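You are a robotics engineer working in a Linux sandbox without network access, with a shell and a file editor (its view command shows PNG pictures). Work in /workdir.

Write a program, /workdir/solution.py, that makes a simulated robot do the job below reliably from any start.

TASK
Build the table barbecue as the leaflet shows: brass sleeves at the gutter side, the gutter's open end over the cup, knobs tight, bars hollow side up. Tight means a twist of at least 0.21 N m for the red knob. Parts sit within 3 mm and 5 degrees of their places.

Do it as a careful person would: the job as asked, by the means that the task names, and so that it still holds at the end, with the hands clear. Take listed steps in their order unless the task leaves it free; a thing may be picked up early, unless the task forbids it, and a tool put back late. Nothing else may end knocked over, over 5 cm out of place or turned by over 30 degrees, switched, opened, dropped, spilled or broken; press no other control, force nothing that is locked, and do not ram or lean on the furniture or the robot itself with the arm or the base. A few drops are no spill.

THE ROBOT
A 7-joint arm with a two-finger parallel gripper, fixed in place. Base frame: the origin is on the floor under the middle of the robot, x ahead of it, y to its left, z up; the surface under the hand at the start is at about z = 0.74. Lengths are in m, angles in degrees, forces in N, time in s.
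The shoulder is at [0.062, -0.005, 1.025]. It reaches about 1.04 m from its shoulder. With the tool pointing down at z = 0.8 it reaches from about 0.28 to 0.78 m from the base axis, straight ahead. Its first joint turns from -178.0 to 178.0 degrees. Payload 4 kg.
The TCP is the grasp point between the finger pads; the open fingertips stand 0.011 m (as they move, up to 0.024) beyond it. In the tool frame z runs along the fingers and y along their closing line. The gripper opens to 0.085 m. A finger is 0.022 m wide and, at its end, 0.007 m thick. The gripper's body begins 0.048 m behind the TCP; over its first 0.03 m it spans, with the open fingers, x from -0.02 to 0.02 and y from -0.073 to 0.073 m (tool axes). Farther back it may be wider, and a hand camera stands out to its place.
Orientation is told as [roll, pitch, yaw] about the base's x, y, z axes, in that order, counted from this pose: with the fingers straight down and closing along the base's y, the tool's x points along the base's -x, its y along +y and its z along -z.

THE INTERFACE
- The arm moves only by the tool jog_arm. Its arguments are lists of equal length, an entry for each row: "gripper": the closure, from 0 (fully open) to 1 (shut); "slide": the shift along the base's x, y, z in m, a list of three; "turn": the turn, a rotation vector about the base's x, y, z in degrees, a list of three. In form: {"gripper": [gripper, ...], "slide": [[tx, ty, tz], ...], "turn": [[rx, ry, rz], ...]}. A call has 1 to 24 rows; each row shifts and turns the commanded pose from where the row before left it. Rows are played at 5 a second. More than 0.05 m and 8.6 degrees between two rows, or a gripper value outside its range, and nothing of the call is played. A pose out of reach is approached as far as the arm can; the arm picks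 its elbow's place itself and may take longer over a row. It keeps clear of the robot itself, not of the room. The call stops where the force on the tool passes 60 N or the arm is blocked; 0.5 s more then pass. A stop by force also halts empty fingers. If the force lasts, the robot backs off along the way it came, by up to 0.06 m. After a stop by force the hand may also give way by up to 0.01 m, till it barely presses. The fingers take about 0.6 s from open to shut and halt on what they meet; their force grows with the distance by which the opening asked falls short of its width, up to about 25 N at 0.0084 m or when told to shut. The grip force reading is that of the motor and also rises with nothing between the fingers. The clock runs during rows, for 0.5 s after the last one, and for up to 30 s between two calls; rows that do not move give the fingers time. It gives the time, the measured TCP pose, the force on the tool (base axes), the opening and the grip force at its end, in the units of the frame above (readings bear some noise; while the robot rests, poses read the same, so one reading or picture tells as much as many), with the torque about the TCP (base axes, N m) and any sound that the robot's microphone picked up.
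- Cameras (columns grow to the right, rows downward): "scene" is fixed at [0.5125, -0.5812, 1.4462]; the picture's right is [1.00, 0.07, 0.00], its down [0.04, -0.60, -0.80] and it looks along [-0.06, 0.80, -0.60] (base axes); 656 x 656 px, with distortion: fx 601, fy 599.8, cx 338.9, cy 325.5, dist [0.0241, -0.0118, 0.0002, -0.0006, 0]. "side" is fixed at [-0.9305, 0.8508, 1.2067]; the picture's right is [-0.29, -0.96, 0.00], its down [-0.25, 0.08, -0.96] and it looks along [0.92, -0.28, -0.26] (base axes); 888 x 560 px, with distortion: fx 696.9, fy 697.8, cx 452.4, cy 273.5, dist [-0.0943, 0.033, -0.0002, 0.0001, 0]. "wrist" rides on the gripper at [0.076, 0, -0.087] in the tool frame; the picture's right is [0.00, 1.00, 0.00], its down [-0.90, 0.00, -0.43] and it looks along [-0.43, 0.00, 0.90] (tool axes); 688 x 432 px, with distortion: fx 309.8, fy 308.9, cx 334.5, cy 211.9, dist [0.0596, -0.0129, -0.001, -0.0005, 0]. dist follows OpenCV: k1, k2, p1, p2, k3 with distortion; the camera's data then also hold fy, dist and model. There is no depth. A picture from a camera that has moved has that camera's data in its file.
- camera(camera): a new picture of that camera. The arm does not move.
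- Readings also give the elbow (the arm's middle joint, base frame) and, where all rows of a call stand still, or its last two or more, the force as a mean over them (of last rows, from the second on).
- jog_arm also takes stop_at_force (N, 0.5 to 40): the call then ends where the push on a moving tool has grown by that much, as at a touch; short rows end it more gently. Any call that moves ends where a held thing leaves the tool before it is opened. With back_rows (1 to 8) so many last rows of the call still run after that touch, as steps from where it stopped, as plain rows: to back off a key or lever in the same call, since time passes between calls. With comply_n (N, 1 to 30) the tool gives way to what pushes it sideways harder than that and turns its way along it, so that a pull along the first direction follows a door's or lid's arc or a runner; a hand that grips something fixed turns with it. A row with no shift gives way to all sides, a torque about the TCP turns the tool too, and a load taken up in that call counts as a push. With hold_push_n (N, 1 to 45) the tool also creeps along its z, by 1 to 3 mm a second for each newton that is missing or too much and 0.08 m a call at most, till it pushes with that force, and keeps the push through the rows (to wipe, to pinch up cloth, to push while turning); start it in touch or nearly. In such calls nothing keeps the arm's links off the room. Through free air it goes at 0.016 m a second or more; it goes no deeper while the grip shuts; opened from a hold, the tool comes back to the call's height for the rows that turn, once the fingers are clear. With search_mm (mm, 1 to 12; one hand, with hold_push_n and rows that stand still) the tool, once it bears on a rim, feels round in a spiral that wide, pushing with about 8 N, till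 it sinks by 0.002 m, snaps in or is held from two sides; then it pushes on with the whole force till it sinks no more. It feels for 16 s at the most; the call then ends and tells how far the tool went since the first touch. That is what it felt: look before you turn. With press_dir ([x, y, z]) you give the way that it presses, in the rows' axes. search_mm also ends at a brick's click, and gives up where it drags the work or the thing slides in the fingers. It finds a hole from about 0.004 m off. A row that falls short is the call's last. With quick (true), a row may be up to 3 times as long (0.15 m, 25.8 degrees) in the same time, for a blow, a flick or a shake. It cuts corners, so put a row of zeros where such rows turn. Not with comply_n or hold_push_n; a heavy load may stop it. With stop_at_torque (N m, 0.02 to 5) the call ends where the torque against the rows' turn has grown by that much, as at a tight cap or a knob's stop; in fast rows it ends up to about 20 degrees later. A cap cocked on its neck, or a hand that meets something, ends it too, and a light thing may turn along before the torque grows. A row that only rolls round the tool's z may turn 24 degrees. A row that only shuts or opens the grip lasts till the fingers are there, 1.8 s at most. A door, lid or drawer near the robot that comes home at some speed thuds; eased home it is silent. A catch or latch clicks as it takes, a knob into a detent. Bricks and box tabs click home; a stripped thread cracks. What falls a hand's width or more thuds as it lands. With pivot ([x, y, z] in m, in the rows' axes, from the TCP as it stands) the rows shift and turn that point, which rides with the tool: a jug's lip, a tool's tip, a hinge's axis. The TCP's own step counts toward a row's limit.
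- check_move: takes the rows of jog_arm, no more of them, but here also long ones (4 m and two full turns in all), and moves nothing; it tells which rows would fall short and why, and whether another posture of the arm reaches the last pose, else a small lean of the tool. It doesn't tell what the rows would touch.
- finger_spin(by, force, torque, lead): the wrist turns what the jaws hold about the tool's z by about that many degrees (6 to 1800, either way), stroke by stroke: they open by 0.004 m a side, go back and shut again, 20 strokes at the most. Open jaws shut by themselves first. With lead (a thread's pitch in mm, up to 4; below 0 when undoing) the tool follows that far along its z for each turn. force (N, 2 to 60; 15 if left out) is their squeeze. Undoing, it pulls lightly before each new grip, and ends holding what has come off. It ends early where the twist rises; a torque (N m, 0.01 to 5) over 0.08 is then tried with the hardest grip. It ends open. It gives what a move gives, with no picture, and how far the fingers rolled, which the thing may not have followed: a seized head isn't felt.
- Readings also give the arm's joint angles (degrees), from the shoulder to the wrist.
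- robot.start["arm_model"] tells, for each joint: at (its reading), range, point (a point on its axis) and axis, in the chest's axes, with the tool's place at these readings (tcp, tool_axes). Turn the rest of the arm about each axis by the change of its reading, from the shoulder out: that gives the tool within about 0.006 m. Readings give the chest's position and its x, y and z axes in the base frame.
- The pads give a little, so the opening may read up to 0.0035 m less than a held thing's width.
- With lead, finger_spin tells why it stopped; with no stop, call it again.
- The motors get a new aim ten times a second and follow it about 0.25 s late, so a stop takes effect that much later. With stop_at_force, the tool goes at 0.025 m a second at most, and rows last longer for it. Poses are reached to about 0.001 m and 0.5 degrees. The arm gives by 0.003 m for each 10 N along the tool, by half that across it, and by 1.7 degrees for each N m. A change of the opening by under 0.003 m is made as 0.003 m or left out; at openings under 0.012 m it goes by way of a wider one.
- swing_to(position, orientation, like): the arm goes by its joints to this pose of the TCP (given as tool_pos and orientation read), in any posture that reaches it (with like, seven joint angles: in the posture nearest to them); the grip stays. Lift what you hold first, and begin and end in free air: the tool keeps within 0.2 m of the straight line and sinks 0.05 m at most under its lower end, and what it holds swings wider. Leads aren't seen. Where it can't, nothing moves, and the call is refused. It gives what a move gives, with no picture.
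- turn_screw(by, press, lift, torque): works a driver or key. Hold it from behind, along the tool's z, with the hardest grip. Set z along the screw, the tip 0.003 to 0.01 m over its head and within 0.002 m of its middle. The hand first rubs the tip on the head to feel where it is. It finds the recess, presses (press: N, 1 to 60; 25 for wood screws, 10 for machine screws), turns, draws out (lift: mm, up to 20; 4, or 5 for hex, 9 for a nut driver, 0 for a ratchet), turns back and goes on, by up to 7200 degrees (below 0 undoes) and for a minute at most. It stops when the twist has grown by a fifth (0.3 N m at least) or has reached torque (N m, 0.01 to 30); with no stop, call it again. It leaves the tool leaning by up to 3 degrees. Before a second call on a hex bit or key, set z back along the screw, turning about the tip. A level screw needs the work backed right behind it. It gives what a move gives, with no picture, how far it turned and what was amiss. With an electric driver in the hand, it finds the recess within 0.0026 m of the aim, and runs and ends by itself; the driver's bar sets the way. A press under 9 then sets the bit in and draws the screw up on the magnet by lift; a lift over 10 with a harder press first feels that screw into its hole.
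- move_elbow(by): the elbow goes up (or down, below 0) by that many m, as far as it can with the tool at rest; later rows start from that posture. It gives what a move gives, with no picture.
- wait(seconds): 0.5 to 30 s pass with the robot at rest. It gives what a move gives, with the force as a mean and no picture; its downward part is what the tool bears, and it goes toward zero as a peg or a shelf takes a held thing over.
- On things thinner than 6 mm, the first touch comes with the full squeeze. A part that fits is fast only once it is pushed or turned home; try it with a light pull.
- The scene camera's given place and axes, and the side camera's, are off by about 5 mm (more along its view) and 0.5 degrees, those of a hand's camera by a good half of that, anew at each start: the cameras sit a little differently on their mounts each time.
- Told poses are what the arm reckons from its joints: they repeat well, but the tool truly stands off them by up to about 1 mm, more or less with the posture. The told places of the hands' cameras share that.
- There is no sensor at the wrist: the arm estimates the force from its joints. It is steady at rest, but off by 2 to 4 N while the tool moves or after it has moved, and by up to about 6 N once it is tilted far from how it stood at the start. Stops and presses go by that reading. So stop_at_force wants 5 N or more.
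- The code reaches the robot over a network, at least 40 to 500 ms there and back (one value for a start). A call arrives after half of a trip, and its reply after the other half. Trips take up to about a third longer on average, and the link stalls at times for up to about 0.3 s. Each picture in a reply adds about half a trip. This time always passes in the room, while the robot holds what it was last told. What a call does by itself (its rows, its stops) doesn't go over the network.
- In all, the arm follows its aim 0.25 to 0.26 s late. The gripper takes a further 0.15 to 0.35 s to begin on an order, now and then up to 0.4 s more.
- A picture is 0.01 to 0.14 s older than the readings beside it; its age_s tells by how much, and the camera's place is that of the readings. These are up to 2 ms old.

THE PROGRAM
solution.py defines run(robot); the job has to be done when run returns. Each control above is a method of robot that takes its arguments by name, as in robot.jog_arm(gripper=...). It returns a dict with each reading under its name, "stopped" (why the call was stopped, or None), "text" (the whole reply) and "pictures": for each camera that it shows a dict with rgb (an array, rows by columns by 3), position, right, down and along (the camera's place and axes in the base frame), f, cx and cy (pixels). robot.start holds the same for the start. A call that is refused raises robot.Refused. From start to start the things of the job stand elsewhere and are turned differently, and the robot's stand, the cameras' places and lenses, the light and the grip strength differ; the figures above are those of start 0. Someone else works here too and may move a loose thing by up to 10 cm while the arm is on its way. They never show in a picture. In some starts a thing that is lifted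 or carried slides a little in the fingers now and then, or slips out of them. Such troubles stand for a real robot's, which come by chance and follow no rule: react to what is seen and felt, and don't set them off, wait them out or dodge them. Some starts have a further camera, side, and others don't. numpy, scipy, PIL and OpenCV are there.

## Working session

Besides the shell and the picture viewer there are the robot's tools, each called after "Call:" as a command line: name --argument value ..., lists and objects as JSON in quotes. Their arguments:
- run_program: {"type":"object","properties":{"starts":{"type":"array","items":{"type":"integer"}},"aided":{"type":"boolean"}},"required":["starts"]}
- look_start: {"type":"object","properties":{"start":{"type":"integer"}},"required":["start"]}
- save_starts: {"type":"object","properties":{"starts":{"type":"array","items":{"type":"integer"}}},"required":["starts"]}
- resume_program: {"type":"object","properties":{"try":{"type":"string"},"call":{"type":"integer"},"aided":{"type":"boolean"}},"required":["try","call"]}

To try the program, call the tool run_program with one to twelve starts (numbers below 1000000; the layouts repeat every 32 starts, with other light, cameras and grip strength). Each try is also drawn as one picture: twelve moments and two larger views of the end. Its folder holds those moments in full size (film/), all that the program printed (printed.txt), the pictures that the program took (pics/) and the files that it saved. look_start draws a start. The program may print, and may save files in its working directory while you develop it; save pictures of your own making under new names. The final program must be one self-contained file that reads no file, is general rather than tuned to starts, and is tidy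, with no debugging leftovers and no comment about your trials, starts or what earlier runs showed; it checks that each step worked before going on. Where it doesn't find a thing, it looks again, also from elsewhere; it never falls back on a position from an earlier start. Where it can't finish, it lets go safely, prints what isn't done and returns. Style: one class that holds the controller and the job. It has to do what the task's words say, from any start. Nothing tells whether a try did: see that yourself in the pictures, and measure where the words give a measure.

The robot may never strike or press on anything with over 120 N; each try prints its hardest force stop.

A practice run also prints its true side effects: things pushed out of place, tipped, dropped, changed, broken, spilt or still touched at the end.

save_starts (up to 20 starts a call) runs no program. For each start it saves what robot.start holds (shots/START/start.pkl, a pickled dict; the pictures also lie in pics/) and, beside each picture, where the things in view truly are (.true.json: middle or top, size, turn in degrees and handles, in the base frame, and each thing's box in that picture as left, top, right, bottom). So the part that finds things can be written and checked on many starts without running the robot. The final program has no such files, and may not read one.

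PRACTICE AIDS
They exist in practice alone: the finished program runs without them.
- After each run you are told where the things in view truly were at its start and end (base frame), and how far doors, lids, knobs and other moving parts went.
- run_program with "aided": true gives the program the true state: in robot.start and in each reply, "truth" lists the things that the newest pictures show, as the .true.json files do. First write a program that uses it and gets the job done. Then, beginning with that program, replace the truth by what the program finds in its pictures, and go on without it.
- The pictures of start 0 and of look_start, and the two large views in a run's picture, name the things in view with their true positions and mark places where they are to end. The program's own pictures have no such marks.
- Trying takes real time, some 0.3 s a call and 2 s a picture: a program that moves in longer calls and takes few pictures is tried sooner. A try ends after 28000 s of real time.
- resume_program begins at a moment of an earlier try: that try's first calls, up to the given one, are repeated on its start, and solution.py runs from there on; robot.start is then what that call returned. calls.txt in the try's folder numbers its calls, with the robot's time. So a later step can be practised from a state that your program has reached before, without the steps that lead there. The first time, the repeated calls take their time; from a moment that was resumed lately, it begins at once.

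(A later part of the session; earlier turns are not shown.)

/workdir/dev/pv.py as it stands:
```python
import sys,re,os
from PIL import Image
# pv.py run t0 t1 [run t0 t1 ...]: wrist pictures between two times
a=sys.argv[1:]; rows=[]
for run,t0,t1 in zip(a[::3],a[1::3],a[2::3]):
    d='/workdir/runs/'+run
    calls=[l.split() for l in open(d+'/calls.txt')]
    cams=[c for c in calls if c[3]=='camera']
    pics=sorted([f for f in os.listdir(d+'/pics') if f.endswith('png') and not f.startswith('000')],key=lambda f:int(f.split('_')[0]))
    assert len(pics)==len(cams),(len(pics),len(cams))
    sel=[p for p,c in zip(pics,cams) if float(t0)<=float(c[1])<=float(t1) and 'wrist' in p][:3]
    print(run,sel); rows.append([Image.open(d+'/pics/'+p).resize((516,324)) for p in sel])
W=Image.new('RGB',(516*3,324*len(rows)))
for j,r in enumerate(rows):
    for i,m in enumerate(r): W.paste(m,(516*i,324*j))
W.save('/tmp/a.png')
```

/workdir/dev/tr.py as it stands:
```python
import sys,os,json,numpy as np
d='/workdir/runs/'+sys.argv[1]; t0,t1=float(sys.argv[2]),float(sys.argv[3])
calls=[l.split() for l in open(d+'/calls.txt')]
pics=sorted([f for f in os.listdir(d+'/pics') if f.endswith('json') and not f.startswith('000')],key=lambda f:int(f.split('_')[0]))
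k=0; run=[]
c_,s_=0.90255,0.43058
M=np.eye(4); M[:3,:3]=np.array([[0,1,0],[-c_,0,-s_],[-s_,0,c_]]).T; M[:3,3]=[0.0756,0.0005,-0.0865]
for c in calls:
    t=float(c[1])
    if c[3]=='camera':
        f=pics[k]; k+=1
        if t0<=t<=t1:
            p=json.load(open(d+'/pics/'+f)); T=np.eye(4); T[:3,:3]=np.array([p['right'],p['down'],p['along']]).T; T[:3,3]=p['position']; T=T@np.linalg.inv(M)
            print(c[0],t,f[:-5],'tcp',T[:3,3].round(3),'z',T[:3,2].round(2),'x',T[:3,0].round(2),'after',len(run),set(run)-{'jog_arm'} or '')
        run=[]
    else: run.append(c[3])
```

Call:
run_program --starts '[212,213,214,215,216,217,218,219,220,221,222,223]'

```text
start 212: the program ran to its end; ended at 2663 s after 1157 calls; force stops 0; side effects: none; picture: runs/052_start212/film.png
truly, at the start (base frame, m): firebrick middle [0.578, 0.159, 0.751], turned 48.0 degrees; firebrick middle [0.642, 0.105, 0.751], turned 49.0 degrees; fat cup middle [0.741, 0.275, 0.757], turned 153.0 degrees; fat gutter middle [0.352, 0.366, 0.75], turned -45.0 degrees; notched rail middle [0.737, 0.112, 0.748], turned 46.0 degrees; short brass sleeve middle [0.219, 0.396, 0.751], turned 174.0 degrees; short brass sleeve middle [0.284, 0.374, 0.751], turned -61.0 degrees; notched rail middle [0.829, 0.028, 0.748], turned 58.0 degrees; long black sleeve middle [0.492, 0.229, 0.756], turned 150.0 degrees; long black sleeve middle [0.387, 0.228, 0.756], turned 141.0 degrees; grill bar middle [0.25, 0.491, 0.751], turned -44.0 degrees; grill bar middle [0.222, 0.533, 0.751], turned -45.0 degrees; grill bar middle [0.202, 0.592, 0.751], turned -47.0 degrees; grill bar middle [0.229, 0.68, 0.751], turned -45.0 degrees; grill bar middle [0.122, 0.639, 0.751], turned -44.0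 degrees; grill bar middle [0.053, 0.683, 0.751], turned 128.0 degrees
truly, at the end (base frame, m): firebrick middle [0.558, 0.486, 0.775], turned -45.0 degrees; firebrick middle [0.5, 0.43, 0.775], turned -45.0 degrees; fat cup middle [0.538, 0.281, 0.766], turned -163.0 degrees; fat gutter middle [0.447, 0.378, 0.8], turned -45.0 degrees; notched rail middle [0.587, 0.516, 0.83], turned -45.0 degrees; short brass sleeve middle [0.569, 0.306, 0.801], turned 83.0 degrees; short brass sleeve middle [0.378, 0.498, 0.801], turned -15.0 degrees; notched rail middle [0.472, 0.402, 0.82], turned -45.0 degrees; long black sleeve middle [0.491, 0.612, 0.806], turned -151.0 degrees; long black sleeve middle [0.681, 0.419, 0.806], turned -160.0 degrees; grill bar middle [0.6, 0.388, 0.83], turned -45.0 degrees; grill bar middle [0.572, 0.417, 0.83], turned -45.0 degrees; grill bar middle [0.544, 0.445, 0.83], turned -45.0 degrees; grill bar middle [0.515, 0.473, 0.83], turned -45.0 degrees; grill bar middle [0.487, 0.502, 0.83], turned -45.0 degrees; grill bar middle [0.459, 0.53, 0.83], turned 135.0 degrees

start 213: the program ran to its end; ended at 2642 s after 1140 calls; force stops 0; side effects: none; picture: runs/052_start213/film.png
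truly, at the start (base frame, m): firebrick middle [0.54, 0.119, 0.751], turned 43.0 degrees; firebrick middle [0.596, 0.068, 0.751], turned 45.0 degrees; fat cup middle [0.737, 0.196, 0.757], turned 19.0 degrees; fat gutter middle [0.372, 0.259, 0.75], turned -46.0 degrees; notched rail middle [0.666, 0.043, 0.748], turned 48.0 degrees; short brass sleeve middle [0.219, 0.352, 0.751], turned -40.0 degrees; short brass sleeve middle [0.276, 0.288, 0.751], turned -27.0 degrees; notched rail middle [0.864, 0.132, 0.748], turned -146.0 degrees; long black sleeve middle [0.35, 0.206, 0.756], turned -121.0 degrees; long black sleeve middle [0.441, 0.117, 0.756], turned -24.0 degrees; grill bar middle [0.21, 0.444, 0.751], turned -45.0 degrees; grill bar middle [0.193, 0.497, 0.751], turned -46.0 degrees; grill bar middle [0.132, 0.498, 0.751], turned 136.0 degrees; grill bar middle [0.116, 0.555, 0.751], turned -42.0 degrees; grill bar middle [0.076, 0.597, 0.751], turned -47.0 degrees; grill bar middle [0.046, 0.703, 0.751], turned -24.0 degrees
truly, at the end (base frame, m): firebrick middle [0.524, 0.452, 0.775], turned -45.0 degrees; firebrick middle [0.467, 0.394, 0.775], turned -45.0 degrees; fat cup middle [0.504, 0.246, 0.766], turned 64.0 degrees; fat gutter middle [0.414, 0.341, 0.8], turned -45.0 degrees; notched rail middle [0.552, 0.481, 0.83], turned -45.0 degrees; short brass sleeve middle [0.343, 0.463, 0.801], turned 21.0 degrees; short brass sleeve middle [0.534, 0.271, 0.801], turned -128.0 degrees; notched rail middle [0.437, 0.367, 0.82], turned 135.0 degrees; long black sleeve middle [0.457, 0.576, 0.806], turned -166.0 degrees; long black sleeve middle [0.647, 0.385, 0.806], turned 52.0 degrees; grill bar middle [0.566, 0.354, 0.831], turned -45.0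 degrees; grill bar middle [0.537, 0.382, 0.83], turned -45.0 degrees; grill bar middle [0.509, 0.41, 0.831], turned 135.0 degrees; grill bar middle [0.481, 0.438, 0.83], turned -45.0 degrees; grill bar middle [0.453, 0.467, 0.831], turned -45.0 degrees; grill bar middle [0.424, 0.495, 0.83], turned -45.0 degrees

start 214: the program ran to its end; ended at 2290 s after 1131 calls; force stops 0; side effects: none; picture: runs/052_start214/film.png
truly, at the start (base frame, m): firebrick middle [0.612, 0.131, 0.751], turned 44.0 degrees; firebrick middle [0.684, 0.074, 0.751], turned 48.0 degrees; fat cup middle [0.892, 0.232, 0.757], turned 78.0 degrees; fat gutter middle [0.373, 0.318, 0.75], turned -42.0 degrees; notched rail middle [0.757, 0.053, 0.748], turned 44.0 degrees; short brass sleeve middle [0.25, 0.34, 0.751], turned -60.0 degrees; short brass sleeve middle [0.316, 0.263, 0.751], turned -40.0 degrees; notched rail middle [0.865, 0.052, 0.748], turned 36.0 degrees; long black sleeve middle [0.492, 0.193, 0.756], turned -29.0 degrees; long black sleeve middle [0.465, 0.162, 0.756], turned -125.0 degrees; grill bar middle [0.299, 0.462, 0.751], turned -44.0 degrees; grill bar middle [0.254, 0.493, 0.751], turned -44.0 degrees; grill bar middle [0.228, 0.532, 0.751], turned -44.0 degrees; grill bar middle [0.191, 0.571, 0.751], turned -43.0 degrees; grill bar middle [0.165, 0.609, 0.751], turned -44.0 degrees; grill bar middle [0.126, 0.642, 0.751], turned -44.0 degrees
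truly, at the end (base frame, m): firebrick middle [0.595, 0.452, 0.775], turned -45.0 degrees; firebrick middle [0.537, 0.396, 0.775], turned -45.0 degrees; fat cup middle [0.574, 0.246, 0.766], turned 123.0 degrees; fat gutter middle [0.484, 0.342, 0.8], turned -45.0 degrees; notched rail middle [0.621, 0.48, 0.83], turned -45.0 degrees; short brass sleeve middle [0.413, 0.464, 0.801], turned -9.0 degrees; short brass sleeve middle [0.604, 0.271, 0.801], turned -129.0 degrees; notched rail middle [0.509, 0.368, 0.82], turned -45.0 degrees; long black sleeve middle [0.527, 0.576, 0.806], turned -67.0 degrees; long black sleeve middle [0.717, 0.385, 0.806], turned -65.0 degrees; grill bar middle [0.636, 0.354, 0.831], turned -45.0 degrees; grill bar middle [0.608, 0.382, 0.83], turned -45.0 degrees; grill bar middle [0.58, 0.411, 0.831], turned -45.0 degrees; grill bar middle [0.552, 0.439, 0.831], turned -45.0 degrees; grill bar middle [0.523, 0.467, 0.83], turned -45.0 degrees; grill bar middle [0.495, 0.496, 0.831], turned -45.0 degrees

start 215: the program ran to its end; ended at 2329 s after 1167 calls; force stops 0; side effects: none; picture: runs/052_start215/film.png
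truly, at the start (base frame, m): firebrick middle [0.541, 0.06, 0.751], turned 44.0 degrees; firebrick middle [0.787, -0.115, 0.751], turned 48.0 degrees; fat cup middle [0.63, 0.05, 0.757], turned -123.0 degrees; fat gutter middle [0.354, 0.221, 0.75], turned -37.0 degrees; notched rail middle [0.69, 0.005, 0.748], turned 49.0 degrees; short brass sleeve middle [0.187, 0.282, 0.751], turned -53.0 degrees; short brass sleeve middle [0.26, 0.215, 0.751], turned -50.0 degrees; notched rail middle [0.742, -0.053, 0.748], turned 44.0 degrees; long black sleeve middle [0.334, 0.109, 0.756], turned -27.0 degrees; long black sleeve middle [0.436, 0.056, 0.756], turned -118.0 degrees; grill bar middle [0.265, 0.421, 0.751], turned -47.0 degrees; grill bar middle [0.199, 0.438, 0.751], turned -44.0 degrees; grill bar middle [0.15, 0.464, 0.751], turned -45.0 degrees; grill bar middle [0.128, 0.508, 0.751], turned -42.0 degrees; grill bar middle [0.087, 0.532, 0.751], turned -44.0 degrees; grill bar middle [0.024, 0.571, 0.751], turned -55.0 degrees
truly, at the end (base frame, m): firebrick middle [0.523, 0.384, 0.775], turned -45.0 degrees; firebrick middle [0.466, 0.326, 0.775], turned -45.0 degrees; fat cup middle [0.503, 0.175, 0.766], turned -64.0 degrees; fat gutter middle [0.414, 0.271, 0.8], turned -45.0 degrees; notched rail middle [0.552, 0.411, 0.83], turned -45.0 degrees; short brass sleeve middle [0.343, 0.392, 0.801], turned 37.0 degrees; short brass sleeve middle [0.534, 0.201, 0.801], turned 41.0 degrees; notched rail middle [0.437, 0.296, 0.82], turned -45.0 degrees; long black sleeve middle [0.456, 0.505, 0.806], turned 111.0 degrees; long black sleeve middle [0.647, 0.315, 0.806], turned -30.0 degrees; grill bar middle [0.566, 0.283, 0.831], turned -45.0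 degrees; grill bar middle [0.538, 0.311, 0.831], turned -45.0 degrees; grill bar middle [0.509, 0.34, 0.83], turned -45.0 degrees; grill bar middle [0.482, 0.369, 0.831], turned -45.0 degrees; grill bar middle [0.452, 0.396, 0.83], turned -45.0 degrees; grill bar middle [0.424, 0.425, 0.83], turned -45.0 degrees

start 216: the program ran to its end; ended at 2549 s after 1195 calls; force stops 0; side effects: none; picture: runs/052_start216/film.png
truly, at the start (base frame, m): firebrick middle [0.652, 0.104, 0.751], turned 44.0 degrees; firebrick middle [0.704, 0.041, 0.751], turned 49.0 degrees; fat cup middle [0.8, 0.182, 0.757], turned 138.0 degrees; fat gutter middle [0.43, 0.29, 0.75], turned -38.0 degrees; notched rail middle [0.804, 0.009, 0.748], turned 51.0 degrees; short brass sleeve middle [0.265, 0.316, 0.751], turned -55.0 degrees; short brass sleeve middle [0.381, 0.213, 0.751], turned 116.0 degrees; notched rail middle [0.889, -0.019, 0.748], turned -136.0 degrees; long black sleeve middle [0.541, 0.115, 0.756], turned -118.0 degrees; long black sleeve middle [0.507, 0.079, 0.756], turned -121.0 degrees; grill bar middle [0.373, 0.461, 0.751], turned -46.0 degrees; grill bar middle [0.293, 0.452, 0.751], turned -41.0 degrees; grill bar middle [0.264, 0.497, 0.751], turned -44.0 degrees; grill bar middle [0.234, 0.54, 0.751], turned -40.0 degrees; grill bar middle [0.246, 0.632, 0.751], turned -43.0 degrees; grill bar middle [0.107, 0.639, 0.751], turned -48.0 degrees
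truly, at the end (base frame, m): firebrick middle [0.63, 0.417, 0.775], turned -45.0 degrees; firebrick middle [0.572, 0.36, 0.775], turned -45.0 degrees; fat cup middle [0.609, 0.211, 0.766], turned 168.0 degrees; fat gutter middle [0.518, 0.308, 0.8], turned -45.0 degrees; notched rail middle [0.658, 0.446, 0.83], turned -45.0 degrees; short brass sleeve middle [0.449, 0.429, 0.801], turned 20.0 degrees; short brass sleeve middle [0.64, 0.237, 0.801], turned 171.0 degrees; notched rail middle [0.543, 0.332, 0.82], turned 135.0 degrees; long black sleeve middle [0.561, 0.541, 0.806], turned -133.0 degrees; long black sleeve middle [0.753, 0.35, 0.806], turned -151.0 degrees; grill bar middle [0.672, 0.318, 0.831], turned -45.0 degrees; grill bar middle [0.644, 0.347, 0.831], turned -45.0 degrees; grill bar middle [0.615, 0.375, 0.831], turned -45.0 degrees; grill bar middle [0.587, 0.403, 0.831], turned -45.0 degrees; grill bar middle [0.558, 0.431, 0.83], turned -45.0 degrees; grill bar middle [0.53, 0.46, 0.83], turned -45.0 degrees

start 217: the program did not end by itself; ended at 87 s after 36 calls; force stops 0; side effects: none; picture: runs/052_start217/film.png
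truly, at the start (base frame, m): firebrick middle [0.566, 0.215, 0.751], turned 47.0 degrees; firebrick middle [0.603, 0.144, 0.751], turned 45.0 degrees; fat cup middle [0.824, 0.329, 0.757], turned -144.0 degrees; fat gutter middle [0.361, 0.33, 0.75], turned -45.0 degrees; notched rail middle [0.765, 0.136, 0.748], turned -132.0 degrees; short brass sleeve middle [0.17, 0.414, 0.751], turned -132.0 degrees; short brass sleeve middle [0.247, 0.352, 0.751], turned 76.0 degrees; notched rail middle [0.86, 0.12, 0.748], turned -122.0 degrees; long black sleeve middle [0.355, 0.269, 0.756], turned -21.0 degrees; long black sleeve middle [0.405, 0.19, 0.756], turned 139.0 degrees; grill bar middle [0.228, 0.532, 0.751], turned -44.0 degrees; grill bar middle [0.202, 0.578, 0.751], turned -44.0 degrees; grill bar middle [0.176, 0.623, 0.751], turned -43.0 degrees; grill bar middle [0.144, 0.653, 0.751], turned -46.0 degrees; grill bar middle [0.084, 0.668, 0.751], turned -49.0 degrees; grill bar middle [0.037, 0.765, 0.751], turned -58.0 degrees
truly, at the end (base frame, m): firebrick middle [0.566, 0.215, 0.751], turned 47.0 degrees; firebrick middle [0.603, 0.144, 0.751], turned 45.0 degrees; fat cup middle [0.824, 0.329, 0.757], turned -144.0 degrees; fat gutter middle [0.361, 0.33, 0.75], turned -45.0 degrees; notched rail middle [0.765, 0.136, 0.748], turned -132.0 degrees; short brass sleeve middle [0.17, 0.414, 0.751], turned -132.0 degrees; short brass sleeve middle [0.247, 0.352, 0.751], turned 76.0 degrees; notched rail middle [0.86, 0.12, 0.748], turned -122.0 degrees; long black sleeve middle [0.355, 0.269, 0.756], turned -21.0 degrees; long black sleeve middle [0.405, 0.19, 0.756], turned 139.0 degrees; grill bar middle [0.228, 0.532, 0.751], turned -44.0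 degrees; grill bar middle [0.202, 0.578, 0.751], turned -44.0 degrees; grill bar middle [0.176, 0.623, 0.751], turned -43.0 degrees; grill bar middle [0.144, 0.653, 0.751], turned -46.0 degrees; grill bar middle [0.084, 0.668, 0.751], turned -49.0 degrees; grill bar middle [0.037, 0.765, 0.751], turned -58.0 degrees

start 218: the program ran to its end; ended at 2546 s after 1187 calls; force stops 0; side effects: none; picture: runs/052_start218/film.png
truly, at the start (base frame, m): firebrick middle [0.606, 0.2, 0.751], turned 44.0 degrees; firebrick middle [0.683, 0.148, 0.751], turned 46.0 degrees; fat cup middle [0.749, 0.355, 0.757], turned 81.0 degrees; fat gutter middle [0.428, 0.379, 0.75], turned -42.0 degrees; notched rail middle [0.758, 0.099, 0.748], turned 43.0 degrees; short brass sleeve middle [0.276, 0.413, 0.751], turned -123.0 degrees; short brass sleeve middle [0.362, 0.359, 0.751], turned -31.0 degrees; notched rail middle [0.891, 0.098, 0.748], turned 35.0 degrees; long black sleeve middle [0.539, 0.222, 0.756], turned -25.0 degrees; long black sleeve middle [0.515, 0.189, 0.756], turned -44.0 degrees; grill bar middle [0.295, 0.522, 0.751], turned -43.0 degrees; grill bar middle [0.279, 0.579, 0.751], turned -47.0 degrees; grill bar middle [0.287, 0.67, 0.751], turned -46.0 degrees; grill bar middle [0.197, 0.647, 0.751], turned -43.0 degrees; grill bar middle [0.144, 0.672, 0.751], turned -44.0 degrees; grill bar middle [0.126, 0.753, 0.751], turned -44.0 degrees
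truly, at the end (base frame, m): firebrick middle [0.594, 0.521, 0.775], turned -46.0 degrees; firebrick middle [0.536, 0.466, 0.775], turned -45.0 degrees; fat cup middle [0.573, 0.316, 0.766], turned 66.0 degrees; fat gutter middle [0.484, 0.412, 0.8], turned -46.0 degrees; notched rail middle [0.622, 0.551, 0.83], turned -45.0 degrees; short brass sleeve middle [0.604, 0.341, 0.801], turned 178.0 degrees; short brass sleeve middle [0.413, 0.534, 0.801], turned -53.0 degrees; notched rail middle [0.508, 0.438, 0.82], turned -45.0 degrees; long black sleeve middle [0.527, 0.647, 0.806], turned -56.0 degrees; long black sleeve middle [0.717, 0.455, 0.806], turned -68.0 degrees; grill bar middle [0.635, 0.423, 0.83], turned -46.0 degrees; grill bar middle [0.607, 0.451, 0.83], turned -46.0 degrees; grill bar middle [0.579, 0.48, 0.83], turned -46.0 degrees; grill bar middle [0.551, 0.509, 0.83], turned -46.0 degrees; grill bar middle [0.522, 0.536, 0.83], turned -46.0 degrees; grill bar middle [0.495, 0.565, 0.83], turned -46.0 degrees

start 219: the program ran to its end; ended at 2624 s after 1249 calls; force stops 0; side effects: none; picture: runs/052_start219/film.png
truly, at the start (base frame, m): firebrick middle [0.612, 0.06, 0.751], turned 44.0 degrees; firebrick middle [0.666, 0.006, 0.751], turned 47.0 degrees; fat cup middle [0.806, 0.174, 0.757], turned 141.0 degrees; fat gutter middle [0.411, 0.204, 0.75], turned -47.0 degrees; notched rail middle [0.753, -0.015, 0.748], turned 45.0 degrees; short brass sleeve middle [0.344, 0.205, 0.751], turned -126.0 degrees; short brass sleeve middle [0.319, 0.165, 0.751], turned -137.0 degrees; notched rail middle [0.895, -0.098, 0.748], turned -87.0 degrees; long black sleeve middle [0.366, 0.12, 0.756], turned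 99.0 degrees; long black sleeve middle [0.496, 0.05, 0.756], turned -50.0 degrees; grill bar middle [0.299, 0.391, 0.751], turned -44.0 degrees; grill bar middle [0.256, 0.421, 0.751], turned -46.0 degrees; grill bar middle [0.214, 0.447, 0.751], turned -41.0 degrees; grill bar middle [0.193, 0.497, 0.751], turned -46.0 degrees; grill bar middle [0.17, 0.541, 0.751], turned -43.0 degrees; grill bar middle [0.145, 0.677, 0.751], turned 156.0 degrees
truly, at the end (base frame, m): firebrick middle [0.594, 0.382, 0.775], turned -45.0 degrees; firebrick middle [0.536, 0.325, 0.775], turned -45.0 degrees; fat cup middle [0.573, 0.176, 0.766], turned 175.0 degrees; fat gutter middle [0.484, 0.271, 0.8], turned -45.0 degrees; notched rail middle [0.623, 0.41, 0.83], turned -45.0 degrees; short brass sleeve middle [0.413, 0.394, 0.801], turned -21.0 degrees; short brass sleeve middle [0.603, 0.201, 0.801], turned 103.0 degrees; notched rail middle [0.508, 0.296, 0.82], turned -45.0 degrees; long black sleeve middle [0.528, 0.506, 0.806], turned -158.0 degrees; long black sleeve middle [0.718, 0.314, 0.806], turned -65.0 degrees; grill bar middle [0.636, 0.283, 0.83], turned -45.0 degrees; grill bar middle [0.608, 0.311, 0.831], turned -45.0 degrees; grill bar middle [0.58, 0.34, 0.831], turned -45.0 degrees; grill bar middle [0.551, 0.368, 0.83], turned -45.0 degrees; grill bar middle [0.524, 0.396, 0.831], turned -45.0 degrees; grill bar middle [0.495, 0.424, 0.83], turned 135.0 degrees

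start 220: the program ran to its end; ended at 2449 s after 1189 calls; force stops 0; side effects: none; picture: runs/052_start220/film.png
truly, at the start (base frame, m): firebrick middle [0.58, 0.088, 0.751], turned 45.0 degrees; firebrick middle [0.647, 0.041, 0.751], turned 46.0 degrees; fat cup middle [0.734, 0.203, 0.757], turned -99.0 degrees; fat gutter middle [0.402, 0.243, 0.75], turned -44.0 degrees; notched rail middle [0.705, 0.007, 0.748], turned 47.0 degrees; short brass sleeve middle [0.289, 0.383, 0.751], turned -39.0 degrees; short brass sleeve middle [0.329, 0.249, 0.751], turned -36.0 degrees; notched rail middle [0.784, -0.078, 0.748], turned -165.0 degrees; long black sleeve middle [0.392, 0.184, 0.756], turned 30.0 degrees; long black sleeve middle [0.487, 0.109, 0.756], turned -171.0 degrees; grill bar middle [0.267, 0.437, 0.751], turned -46.0 degrees; grill bar middle [0.228, 0.462, 0.751], turned -46.0 degrees; grill bar middle [0.193, 0.497, 0.751], turned -44.0 degrees; grill bar middle [0.281, 0.644, 0.751], turned -47.0 degrees; grill bar middle [0.164, 0.664, 0.751], turned -38.0 degrees; grill bar middle [0.116, 0.7, 0.751], turned 137.0 degrees
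truly, at the end (base frame, m): firebrick middle [0.559, 0.417, 0.775], turned -45.0 degrees; firebrick middle [0.501, 0.361, 0.775], turned -45.0 degrees; fat cup middle [0.539, 0.211, 0.766], turned -54.0 degrees; fat gutter middle [0.449, 0.306, 0.8], turned -45.0 degrees; notched rail middle [0.587, 0.446, 0.83], turned -45.0 degrees; short brass sleeve middle [0.379, 0.428, 0.801], turned -8.0 degrees; short brass sleeve middle [0.569, 0.236, 0.801], turned 24.0 degrees; notched rail middle [0.473, 0.332, 0.82], turned 135.0 degrees; long black sleeve middle [0.492, 0.541, 0.806], turned 111.0 degrees; long black sleeve middle [0.683, 0.35, 0.806], turned -111.0 degrees; grill bar middle [0.601, 0.319, 0.831], turned -45.0 degrees; grill bar middle [0.571, 0.345, 0.83], turned -45.0 degrees; grill bar middle [0.545, 0.375, 0.831], turned -45.0 degrees; grill bar middle [0.516, 0.403, 0.83], turned -45.0 degrees; grill bar middle [0.488, 0.432, 0.831], turned -45.0 degrees; grill bar middle [0.46, 0.46, 0.831], turned 135.0 degrees

start 221: the program ran to its end; ended at 435 s after 154 calls; force stops 0; side effects: none; picture: runs/052_start221/film.png
truly, at the start (base frame, m): firebrick middle [0.474, 0.208, 0.751], turned 46.0 degrees; firebrick middle [0.521, 0.142, 0.751], turned 45.0 degrees; fat cup middle [0.678, 0.244, 0.757], turned -149.0 degrees; fat gutter middle [0.274, 0.376, 0.75], turned 135.0 degrees; notched rail middle [0.723, 0.2, 0.748], turned -139.0 degrees; short brass sleeve middle [0.15, 0.432, 0.751], turned -27.0 degrees; short brass sleeve middle [0.223, 0.354, 0.751], turned -13.0 degrees; notched rail middle [0.767, 0.082, 0.748], turned 37.0 degrees; long black sleeve middle [0.255, 0.254, 0.756], turned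 -151.0 degrees; long black sleeve middle [0.348, 0.184, 0.756], turned -67.0 degrees; grill bar middle [0.14, 0.527, 0.751], turned -45.0 degrees; grill bar middle [0.122, 0.568, 0.751], turned -46.0 degrees; grill bar middle [0.073, 0.588, 0.751], turned -42.0 degrees; grill bar middle [0.085, 0.677, 0.751], turned -43.0 degrees; grill bar middle [0.006, 0.668, 0.751], turned -42.0 degrees; grill bar middle [-0.062, 0.721, 0.751], turned -24.0 degrees
truly, at the end (base frame, m): firebrick middle [0.452, 0.525, 0.775], turned 135.0 degrees; firebrick middle [0.395, 0.467, 0.775], turned 135.0 degrees; fat cup middle [0.433, 0.317, 0.766], turned -104.0 degrees; fat gutter middle [0.292, 0.444, 0.75], turned 137.0 degrees; notched rail middle [0.723, 0.2, 0.748], turned -139.0 degrees; short brass sleeve middle [0.15, 0.432, 0.751], turned -27.0 degrees; short brass sleeve middle [0.223, 0.354, 0.751], turned -13.0 degrees; notched rail middle [0.767, 0.082, 0.748], turned 37.0 degrees; long black sleeve middle [0.255, 0.254, 0.756], turned -151.0 degrees; long black sleeve middle [0.348, 0.184, 0.756], turned -67.0 degrees; grill bar middle [0.14, 0.527, 0.751], turned -45.0 degrees; grill bar middle [0.122, 0.568, 0.751], turned -46.0 degrees; grill bar middle [0.073, 0.588, 0.751], turned -42.0 degrees; grill bar middle [0.085, 0.677, 0.751], turned -43.0 degrees; grill bar middle [0.006, 0.668, 0.751], turned -42.0 degrees; grill bar middle [-0.062, 0.721, 0.751], turned -24.0 degrees
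Not done: step 4, the gutter is not in its place.
Not done: step 5, the brass sleeve is not in its place.
Not done: step 6, the brass sleeve is not in its place.
Not done: step 7, the black sleeve is not in its place.
Not done: step 8, the black sleeve is not in its place.
Not done: step 9, the rail is not in its place.
Not done: step 10, the rail is not in its place.
Not done: step 11, the knob is not in its place.
Not done: step 12, the knob is not in its place.
Not done: step 13, the knob is not in its place.
Not done: step 14, the knob is not in its place.
Not done: step 15, the bar is not in its place.
Not done: step 16, the bar is not in its place.
Not done: step 17, the bar is not in its place.
Not done: step 18, the bar is not in its place.
Not done: step 19, the bar is not in its place.
Not done: step 20, the bar is not in its place.

start 222: the program ran to its end; ended at 2438 s after 1194 calls; force stops 0; side effects: none; picture: runs/052_start222/film.png
truly, at the start (base frame, m): firebrick middle [0.742, -0.054, 0.751], turned -139.0 degrees; firebrick middle [0.562, 0.084, 0.751], turned 63.0 degrees; fat cup middle [0.689, 0.218, 0.757], turned 127.0 degrees; fat gutter middle [0.379, 0.214, 0.75], turned -47.0 degrees; notched rail middle [0.665, 0.044, 0.748], turned 41.0 degrees; short brass sleeve middle [0.217, 0.389, 0.751], turned -43.0 degrees; short brass sleeve middle [0.343, 0.176, 0.751], turned -34.0 degrees; notched rail middle [0.763, 0.059, 0.748], turned 46.0 degrees; long black sleeve middle [0.3, 0.148, 0.756], turned -28.0 degrees; long black sleeve middle [0.398, 0.055, 0.756], turned 59.0 degrees; grill bar middle [0.193, 0.426, 0.751], turned -44.0 degrees; grill bar middle [0.181, 0.482, 0.751], turned -45.0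 degrees; grill bar middle [0.123, 0.503, 0.751], turned -48.0 degrees; grill bar middle [0.096, 0.548, 0.751], turned -46.0 degrees; grill bar middle [0.052, 0.568, 0.751], turned -44.0 degrees; grill bar middle [0.053, 0.69, 0.751], turned 152.0 degrees
truly, at the end (base frame, m): firebrick middle [0.432, 0.361, 0.775], turned 135.0 degrees; firebrick middle [0.489, 0.417, 0.775], turned -45.0 degrees; fat cup middle [0.466, 0.211, 0.766], turned 171.0 degrees; fat gutter middle [0.376, 0.308, 0.8], turned -45.0 degrees; notched rail middle [0.515, 0.444, 0.83], turned -45.0 degrees; short brass sleeve middle [0.307, 0.428, 0.801], turned -98.0 degrees; short brass sleeve middle [0.498, 0.237, 0.801], turned -129.0 degrees; notched rail middle [0.402, 0.332, 0.82], turned -45.0 degrees; long black sleeve middle [0.422, 0.54, 0.806], turned 125.0 degrees; long black sleeve middle [0.612, 0.349, 0.806], turned 6.0 degrees; grill bar middle [0.529, 0.317, 0.83], turned -45.0 degrees; grill bar middle [0.502, 0.346, 0.831], turned -45.0 degrees; grill bar middle [0.473, 0.374, 0.831], turned -45.0 degrees; grill bar middle [0.446, 0.403, 0.831], turned -45.0 degrees; grill bar middle [0.417, 0.431, 0.831], turned -45.0 degrees; grill bar middle [0.39, 0.46, 0.831], turned 135.0 degrees

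start 223: the program ran to its end; ended at 2334 s after 1185 calls; force stops 0; side effects: none; picture: runs/052_start223/film.png
truly, at the start (base frame, m): firebrick middle [0.622, 0.203, 0.751], turned 45.0 degrees; firebrick middle [0.704, 0.157, 0.751], turned 45.0 degrees; fat cup middle [0.722, 0.313, 0.757], turned -59.0 degrees; fat gutter middle [0.466, 0.334, 0.75], turned -48.0 degrees; notched rail middle [0.785, 0.125, 0.748], turned 41.0 degrees; short brass sleeve middle [0.293, 0.387, 0.751], turned -38.0 degrees; short brass sleeve middle [0.325, 0.341, 0.751], turned -152.0 degrees; notched rail middle [0.869, 0.051, 0.748], turned -123.0 degrees; long black sleeve middle [0.388, 0.346, 0.756], turned 45.0 degrees; long black sleeve middle [0.522, 0.2, 0.756], turned 7.0 degrees; grill bar middle [0.299, 0.533, 0.751], turned -44.0 degrees; grill bar middle [0.264, 0.568, 0.751], turned -46.0 degrees; grill bar middle [0.282, 0.645, 0.751], turned -45.0 degrees; grill bar middle [0.193, 0.639, 0.751], turned -46.0 degrees; grill bar middle [0.182, 0.698, 0.751], turned -45.0 degrees; grill bar middle [0.164, 0.809, 0.751], turned -56.0 degrees
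truly, at the end (base frame, m): firebrick middle [0.592, 0.523, 0.775], turned -45.0 degrees; firebrick middle [0.536, 0.467, 0.775], turned -45.0 degrees; fat cup middle [0.573, 0.317, 0.766], turned -29.0 degrees; fat gutter middle [0.485, 0.413, 0.8], turned -45.0 degrees; notched rail middle [0.622, 0.551, 0.83], turned -45.0 degrees; short brass sleeve middle [0.413, 0.534, 0.801], turned 5.0 degrees; short brass sleeve middle [0.604, 0.342, 0.801], turned -128.0 degrees; notched rail middle [0.508, 0.438, 0.82], turned 135.0 degrees; long black sleeve middle [0.526, 0.647, 0.806], turned -23.0 degrees; long black sleeve middle [0.718, 0.456, 0.806], turned 66.0 degrees; grill bar middle [0.636, 0.424, 0.831], turned -45.0 degrees; grill bar middle [0.607, 0.452, 0.83], turned -45.0 degrees; grill bar middle [0.579, 0.48, 0.83], turned -45.0 degrees; grill bar middle [0.55, 0.508, 0.83], turned -45.0 degrees; grill bar middle [0.523, 0.537, 0.83], turned -45.0 degrees; grill bar middle [0.494, 0.565, 0.83], turned -45.0 degrees
```

```bash
cd /workdir; cat runs/052_start217/printed.txt | tail -30; tail -8 runs/052_start217/calls.txt | cut -c1-200; echo; cat runs/052_start221/printed.txt | head -5; python dev/tr.py 052_start221 200 440
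```

```text
29 76.5 s jog_arm
30 76.8 s camera
31 80.6 s jog_arm
32 80.7 s camera
33 83.7 s jog_arm
34 83.8 s camera
35 87.0 s jog_arm
36 87.1 s camera

Not done: step 4, the gutter is not in its place.
Not done: step 5, the brass sleeve is not in its place.
Not done: step 6, the brass sleeve is not in its place.
Not done: step 7, the black sleeve is not in its place.
Not done: step 8, the black sleeve is not in its place.
87 204.2 110_wrist tcp [0.675 0.244 0.885] z [ 0.17  0.05 -0.98] x [0.95 0.26 0.17] after 1 
90 209.3 113_wrist tcp [0.674 0.244 0.805] z [ 0.17  0.05 -0.99] x [0.95 0.26 0.17] after 2 
97 221.1 121_wrist tcp [0.675 0.243 0.776] z [ 0.17  0.04 -0.98] x [0.95 0.25 0.17] after 6 
100 231.0 125_wrist tcp [0.43  0.316 0.811] z [ 0.08  0.15 -0.99] x [0.49 0.85 0.17] after 2 
105 237.7 130_wrist tcp [0.43  0.315 0.8  ] z [ 0.08  0.15 -0.99] x [0.49 0.85 0.17] after 4 
115 255.1 141_wrist tcp [0.429 0.315 0.882] z [ 0.09  0.15 -0.98] x [0.49 0.85 0.17] after 9 
117 260.6 144_wrist tcp [0.276 0.373 0.88 ] z [-0.24  0.24 -0.94] x [-0.67  0.66  0.34] after 1 
120 266.1 147_wrist tcp [0.276 0.372 0.792] z [-0.24  0.24 -0.94] x [-0.67  0.66  0.34] after 2 
125 275.9 153_wrist tcp [0.255 0.393 0.961] z [ 0.01  0.02 -1.  ] x [-0.51  0.86  0.01] after 4 
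127 280.6 155_wrist tcp [0.278 0.384 0.96 ] z [ 0.03  0.06 -1.  ] x [0.49 0.87 0.07] after 1 
129 285.3 158_wrist tcp [0.298 0.37  0.96 ] z [ 0.02  0.03 -1.  ] x [1.   0.02 0.02] after 1 
131 321.6 161_wrist tcp [0.626 0.283 1.001] z [ 0.42  0.22 -0.88] x [0.78 0.4  0.47] after 1 
133 326.0 163_wrist tcp [0.639 0.094 1.001] z [ 0.37  0.07 -0.93] x [0.91 0.16 0.38] after 1 
135 330.2 165_wrist tcp [0.512 0.189 1.001] z [ 0.15  0.07 -0.99] x [0.91 0.38 0.17] after 1 
137 335.7 167_wrist tcp [0.285 0.369 1.001] z [ 0.01  0.02 -1.  ] x [0.51 0.86 0.02] after 1 
139 341.6 170_wrist tcp [0.115 0.549 1.001] z [ 0.03  0.3  -0.95] x [0.09 0.95 0.3 ] after 1 
141 345.7 172_wrist tcp [0.044 0.657 1.001] z [-0.02  0.53 -0.85] x [-0.02  0.85  0.53] after 1 
143 379.2 175_wrist tcp [0.044 0.657 1.001] z [-0.02  0.53 -0.85] x [-0.02  0.85  0.53] after 1 
145 383.2 177_wrist tcp [0.115 0.549 1.001] z [ 0.02  0.3  -0.95] x [0.09 0.95 0.3 ] after 1 
147 388.4 179_wrist tcp [0.285 0.369 1.001] z [ 0.01  0.02 -1.  ] x [0.51 0.86 0.02] after 1 
149 393.9 181_wrist tcp [0.512 0.189 1.001] z [ 0.15  0.07 -0.99] x [0.91 0.39 0.16] after 1 
151 398.8 184_wrist tcp [0.639 0.094 1.001] z [ 0.37  0.06 -0.93] x [0.91 0.16 0.37] after 1 
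153 403.2 186_wrist tcp [0.625 0.283 1.001] z [ 0.42  0.22 -0.88] x [0.78 0.4  0.47] after 1 
```

View /workdir/runs/052_start221/film.png

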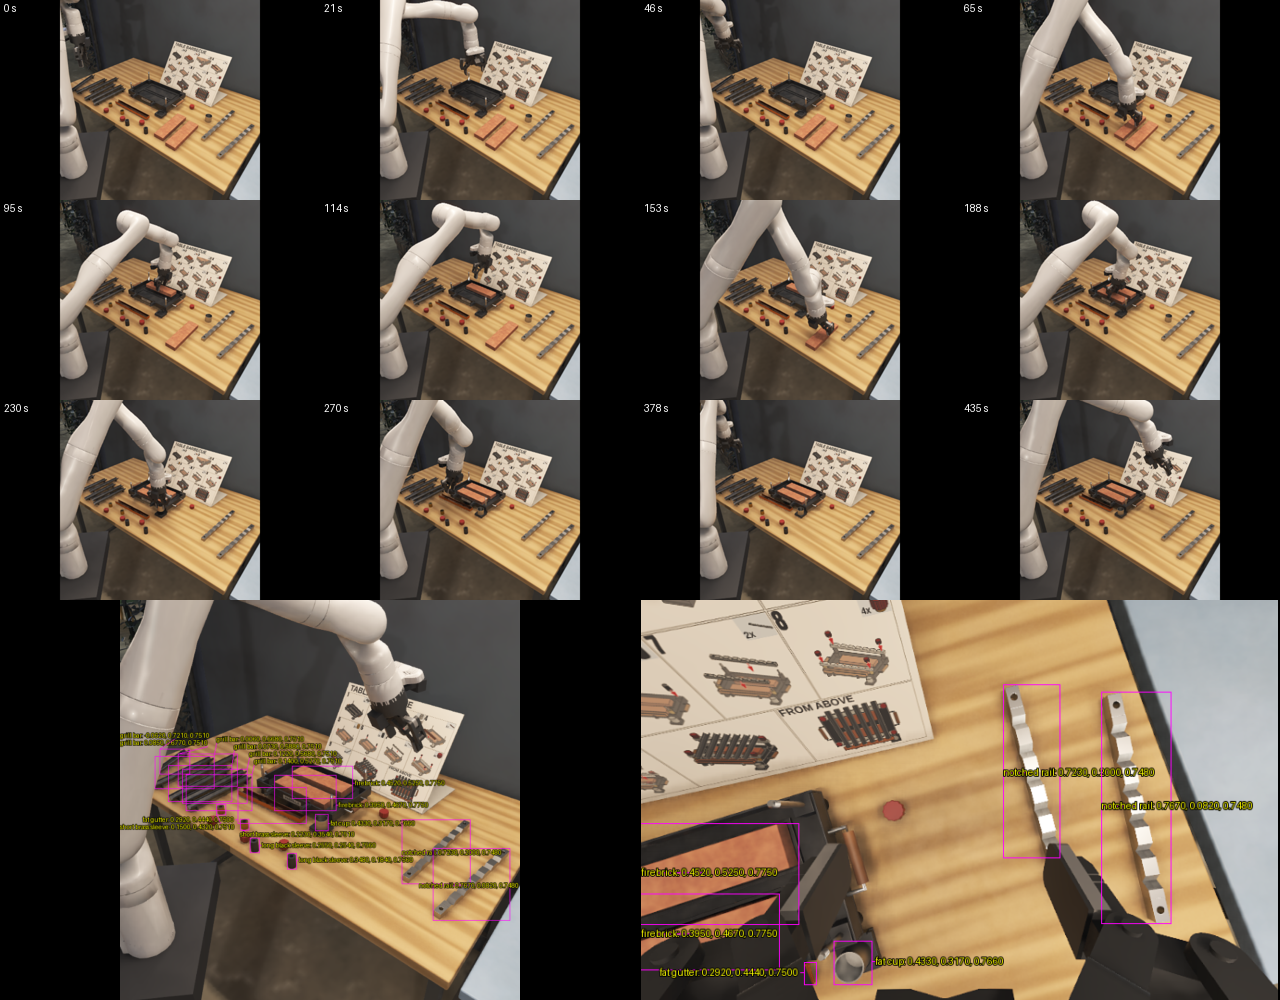

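```bash
cd /workdir && ls -la runs/052_start217/ runs/052_start217/pics | head -70; cat runs/052_start217/calls.txt | tr '\n' ';'; echo; sed -n 117,126p runs/052_start221/calls.txt; python dev/pv.py 052_start221 255 290
```

```text
runs/052_start217/:
total 1356
drwxr-xr-x   4 agent agent    4096 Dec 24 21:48 .
drwxr-xr-x 169 agent agent    4096 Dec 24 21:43 ..
-rw-r--r--   1 agent agent     616 Jan  1  1970 calls.txt
drwxr-xr-x   2 agent agent    4096 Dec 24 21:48 film
-rw-r--r--   1 agent agent 1250927 Jan  1  1970 film.png
drwxr-xr-x   2 agent agent    4096 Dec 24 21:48 pics
-rw-r--r--   1 agent agent       0 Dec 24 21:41 printed.txt
-rw-r--r--   1 agent agent  113436 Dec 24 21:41 solution.py

runs/052_start217/pics:
total 9076
drwxr-xr-x 2 agent agent   4096 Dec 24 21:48 .
drwxr-xr-x 4 agent agent   4096 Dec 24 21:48 ..
-rw-r--r-- 1 agent agent    276 Jan  1  1970 000_scene.json
-rw-r--r-- 1 agent agent 706008 Jan  1  1970 000_scene.png
-rw-r--r-- 1 agent agent    276 Jan  1  1970 000_side.json
-rw-r--r-- 1 agent agent 637983 Jan  1  1970 000_side.png
-rw-r--r-- 1 agent agent    274 Jan  1  1970 000_wrist.json
-rw-r--r-- 1 agent agent 424615 Jan  1  1970 000_wrist.png
-rw-r--r-- 1 agent agent    276 Jan  1  1970 004_wrist.json
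-rw-r--r-- 1 agent agent 428602 Jan  1  1970 004_wrist.png
-rw-r--r-- 1 agent agent    278 Jan  1  1970 006_wrist.json
-rw-r--r-- 1 agent agent 419500 Jan  1  1970 006_wrist.png
-rw-r--r-- 1 agent agent    282 Jan  1  1970 009_wrist.json
-rw-r--r-- 1 agent agent 362600 Jan  1  1970 009_wrist.png
-rw-r--r-- 1 agent agent    281 Jan  1  1970 011_wrist.json
-rw-r--r-- 1 agent agent 428147 Jan  1  1970 011_wrist.png
-rw-r--r-- 1 agent agent    280 Jan  1  1970 014_wrist.json
-rw-r--r-- 1 agent agent 418230 Jan  1  1970 014_wrist.png
-rw-r--r-- 1 agent agent    280 Jan  1  1970 017_wrist.json
-rw-r--r-- 1 agent agent 394424 Jan  1  1970 017_wrist.png
-rw-r--r-- 1 agent agent    281 Jan  1  1970 019_wrist.json
-rw-r--r-- 1 agent agent 388465 Jan  1  1970 019_wrist.png
-rw-r--r-- 1 agent agent    279 Jan  1  1970 021_wrist.json
-rw-r--r-- 1 agent agent 384875 Jan  1  1970 021_wrist.png
-rw-r--r-- 1 agent agent    280 Jan  1  1970 024_wrist.json
-rw-r--r-- 1 agent agent 378107 Jan  1  1970 024_wrist.png
-rw-r--r-- 1 agent agent    281 Jan  1  1970 026_wrist.json
-rw-r--r-- 1 agent agent 416801 Jan  1  1970 026_wrist.png
-rw-r--r-- 1 agent agent    279 Jan  1  1970 028_wrist.json
-rw-r--r-- 1 agent agent 398046 Jan  1  1970 028_wrist.png
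-rw-r--r-- 1 agent agent    276 Jan  1  1970 029_scene.json
-rw-r--r-- 1 agent agent 705842 Jan  1  1970 029_scene.png
-rw-r--r-- 1 agent agent    280 Jan  1  1970 032_wrist.json
-rw-r--r-- 1 agent agent 380107 Jan  1  1970 032_wrist.png
-rw-r--r-- 1 agent agent    280 Jan  1  1970 034_wrist.json
-rw-r--r-- 1 agent agent 394966 Jan  1  1970 034_wrist.png
-rw-r--r-- 1 agent agent    279 Jan  1  1970 037_wrist.json
-rw-r--r-- 1 agent agent 384417 Jan  1  1970 037_wrist.png
-rw-r--r-- 1 agent agent    279 Jan  1  1970 039_wrist.json
-rw-r--r-- 1 agent agent 369443 Jan  1  1970 039_wrist.png
-rw-r--r-- 1 agent agent    279 Jan  1  1970 042_wrist.json
-rw-r--r-- 1 agent agent 376323 Jan  1  1970 042_wrist.png
-rw-r--r-- 1 agent agent    279 Jan  1  1970 044_wrist.json
-rw-r--r-- 1 agent agent 364278 Jan  1  1970 044_wrist.png
1 1.1 s jog_arm;2 5.6 s jog_arm;3 5.7 s camera;4 8.5 s jog_arm;5 8.6 s camera;6 11.4 s jog_arm;7 11.4 s camera;8 14.3 s jog_arm;9 14.4 s camera;10 17.2 s jog_arm;11 17.2 s camera;12 25.1 s jog_arm;13 25.2 s camera;14 26.8 s jog_arm;15 26.8 s camera;16 28.2 s jog_arm;17 28.3 s camera;18 30.5 s jog_arm;19 30.6 s camera;20 32.6 s jog_arm;21 32.6 s camera;22 34.0 s jog_arm;23 34.3 s camera;24 35.5 s camera;25 69.5 s jog_arm;26 69.6 s camera;27 72.6 s jog_arm;28 72.7 s camera;29 76.5 s jog_arm;30 76.8 s camera;31 80.6 s jog_arm;32 80.7 s camera;33 83.7 s jog_arm;34 83.8 s camera;35 87.0 s jog_arm;36 87.1 s camera;
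117 260.6 s camera
118 263.4 s jog_arm
119 265.5 s jog_arm
120 266.1 s camera
121 268.2 s jog_arm
122 269.7 s jog_arm
123 272.2 s jog_arm
124 275.3 s jog_arm
125 275.9 s camera
126 279.9 s jog_arm
052_start221 ['141_wrist.png', '144_wrist.png', '147_wrist.png']
```

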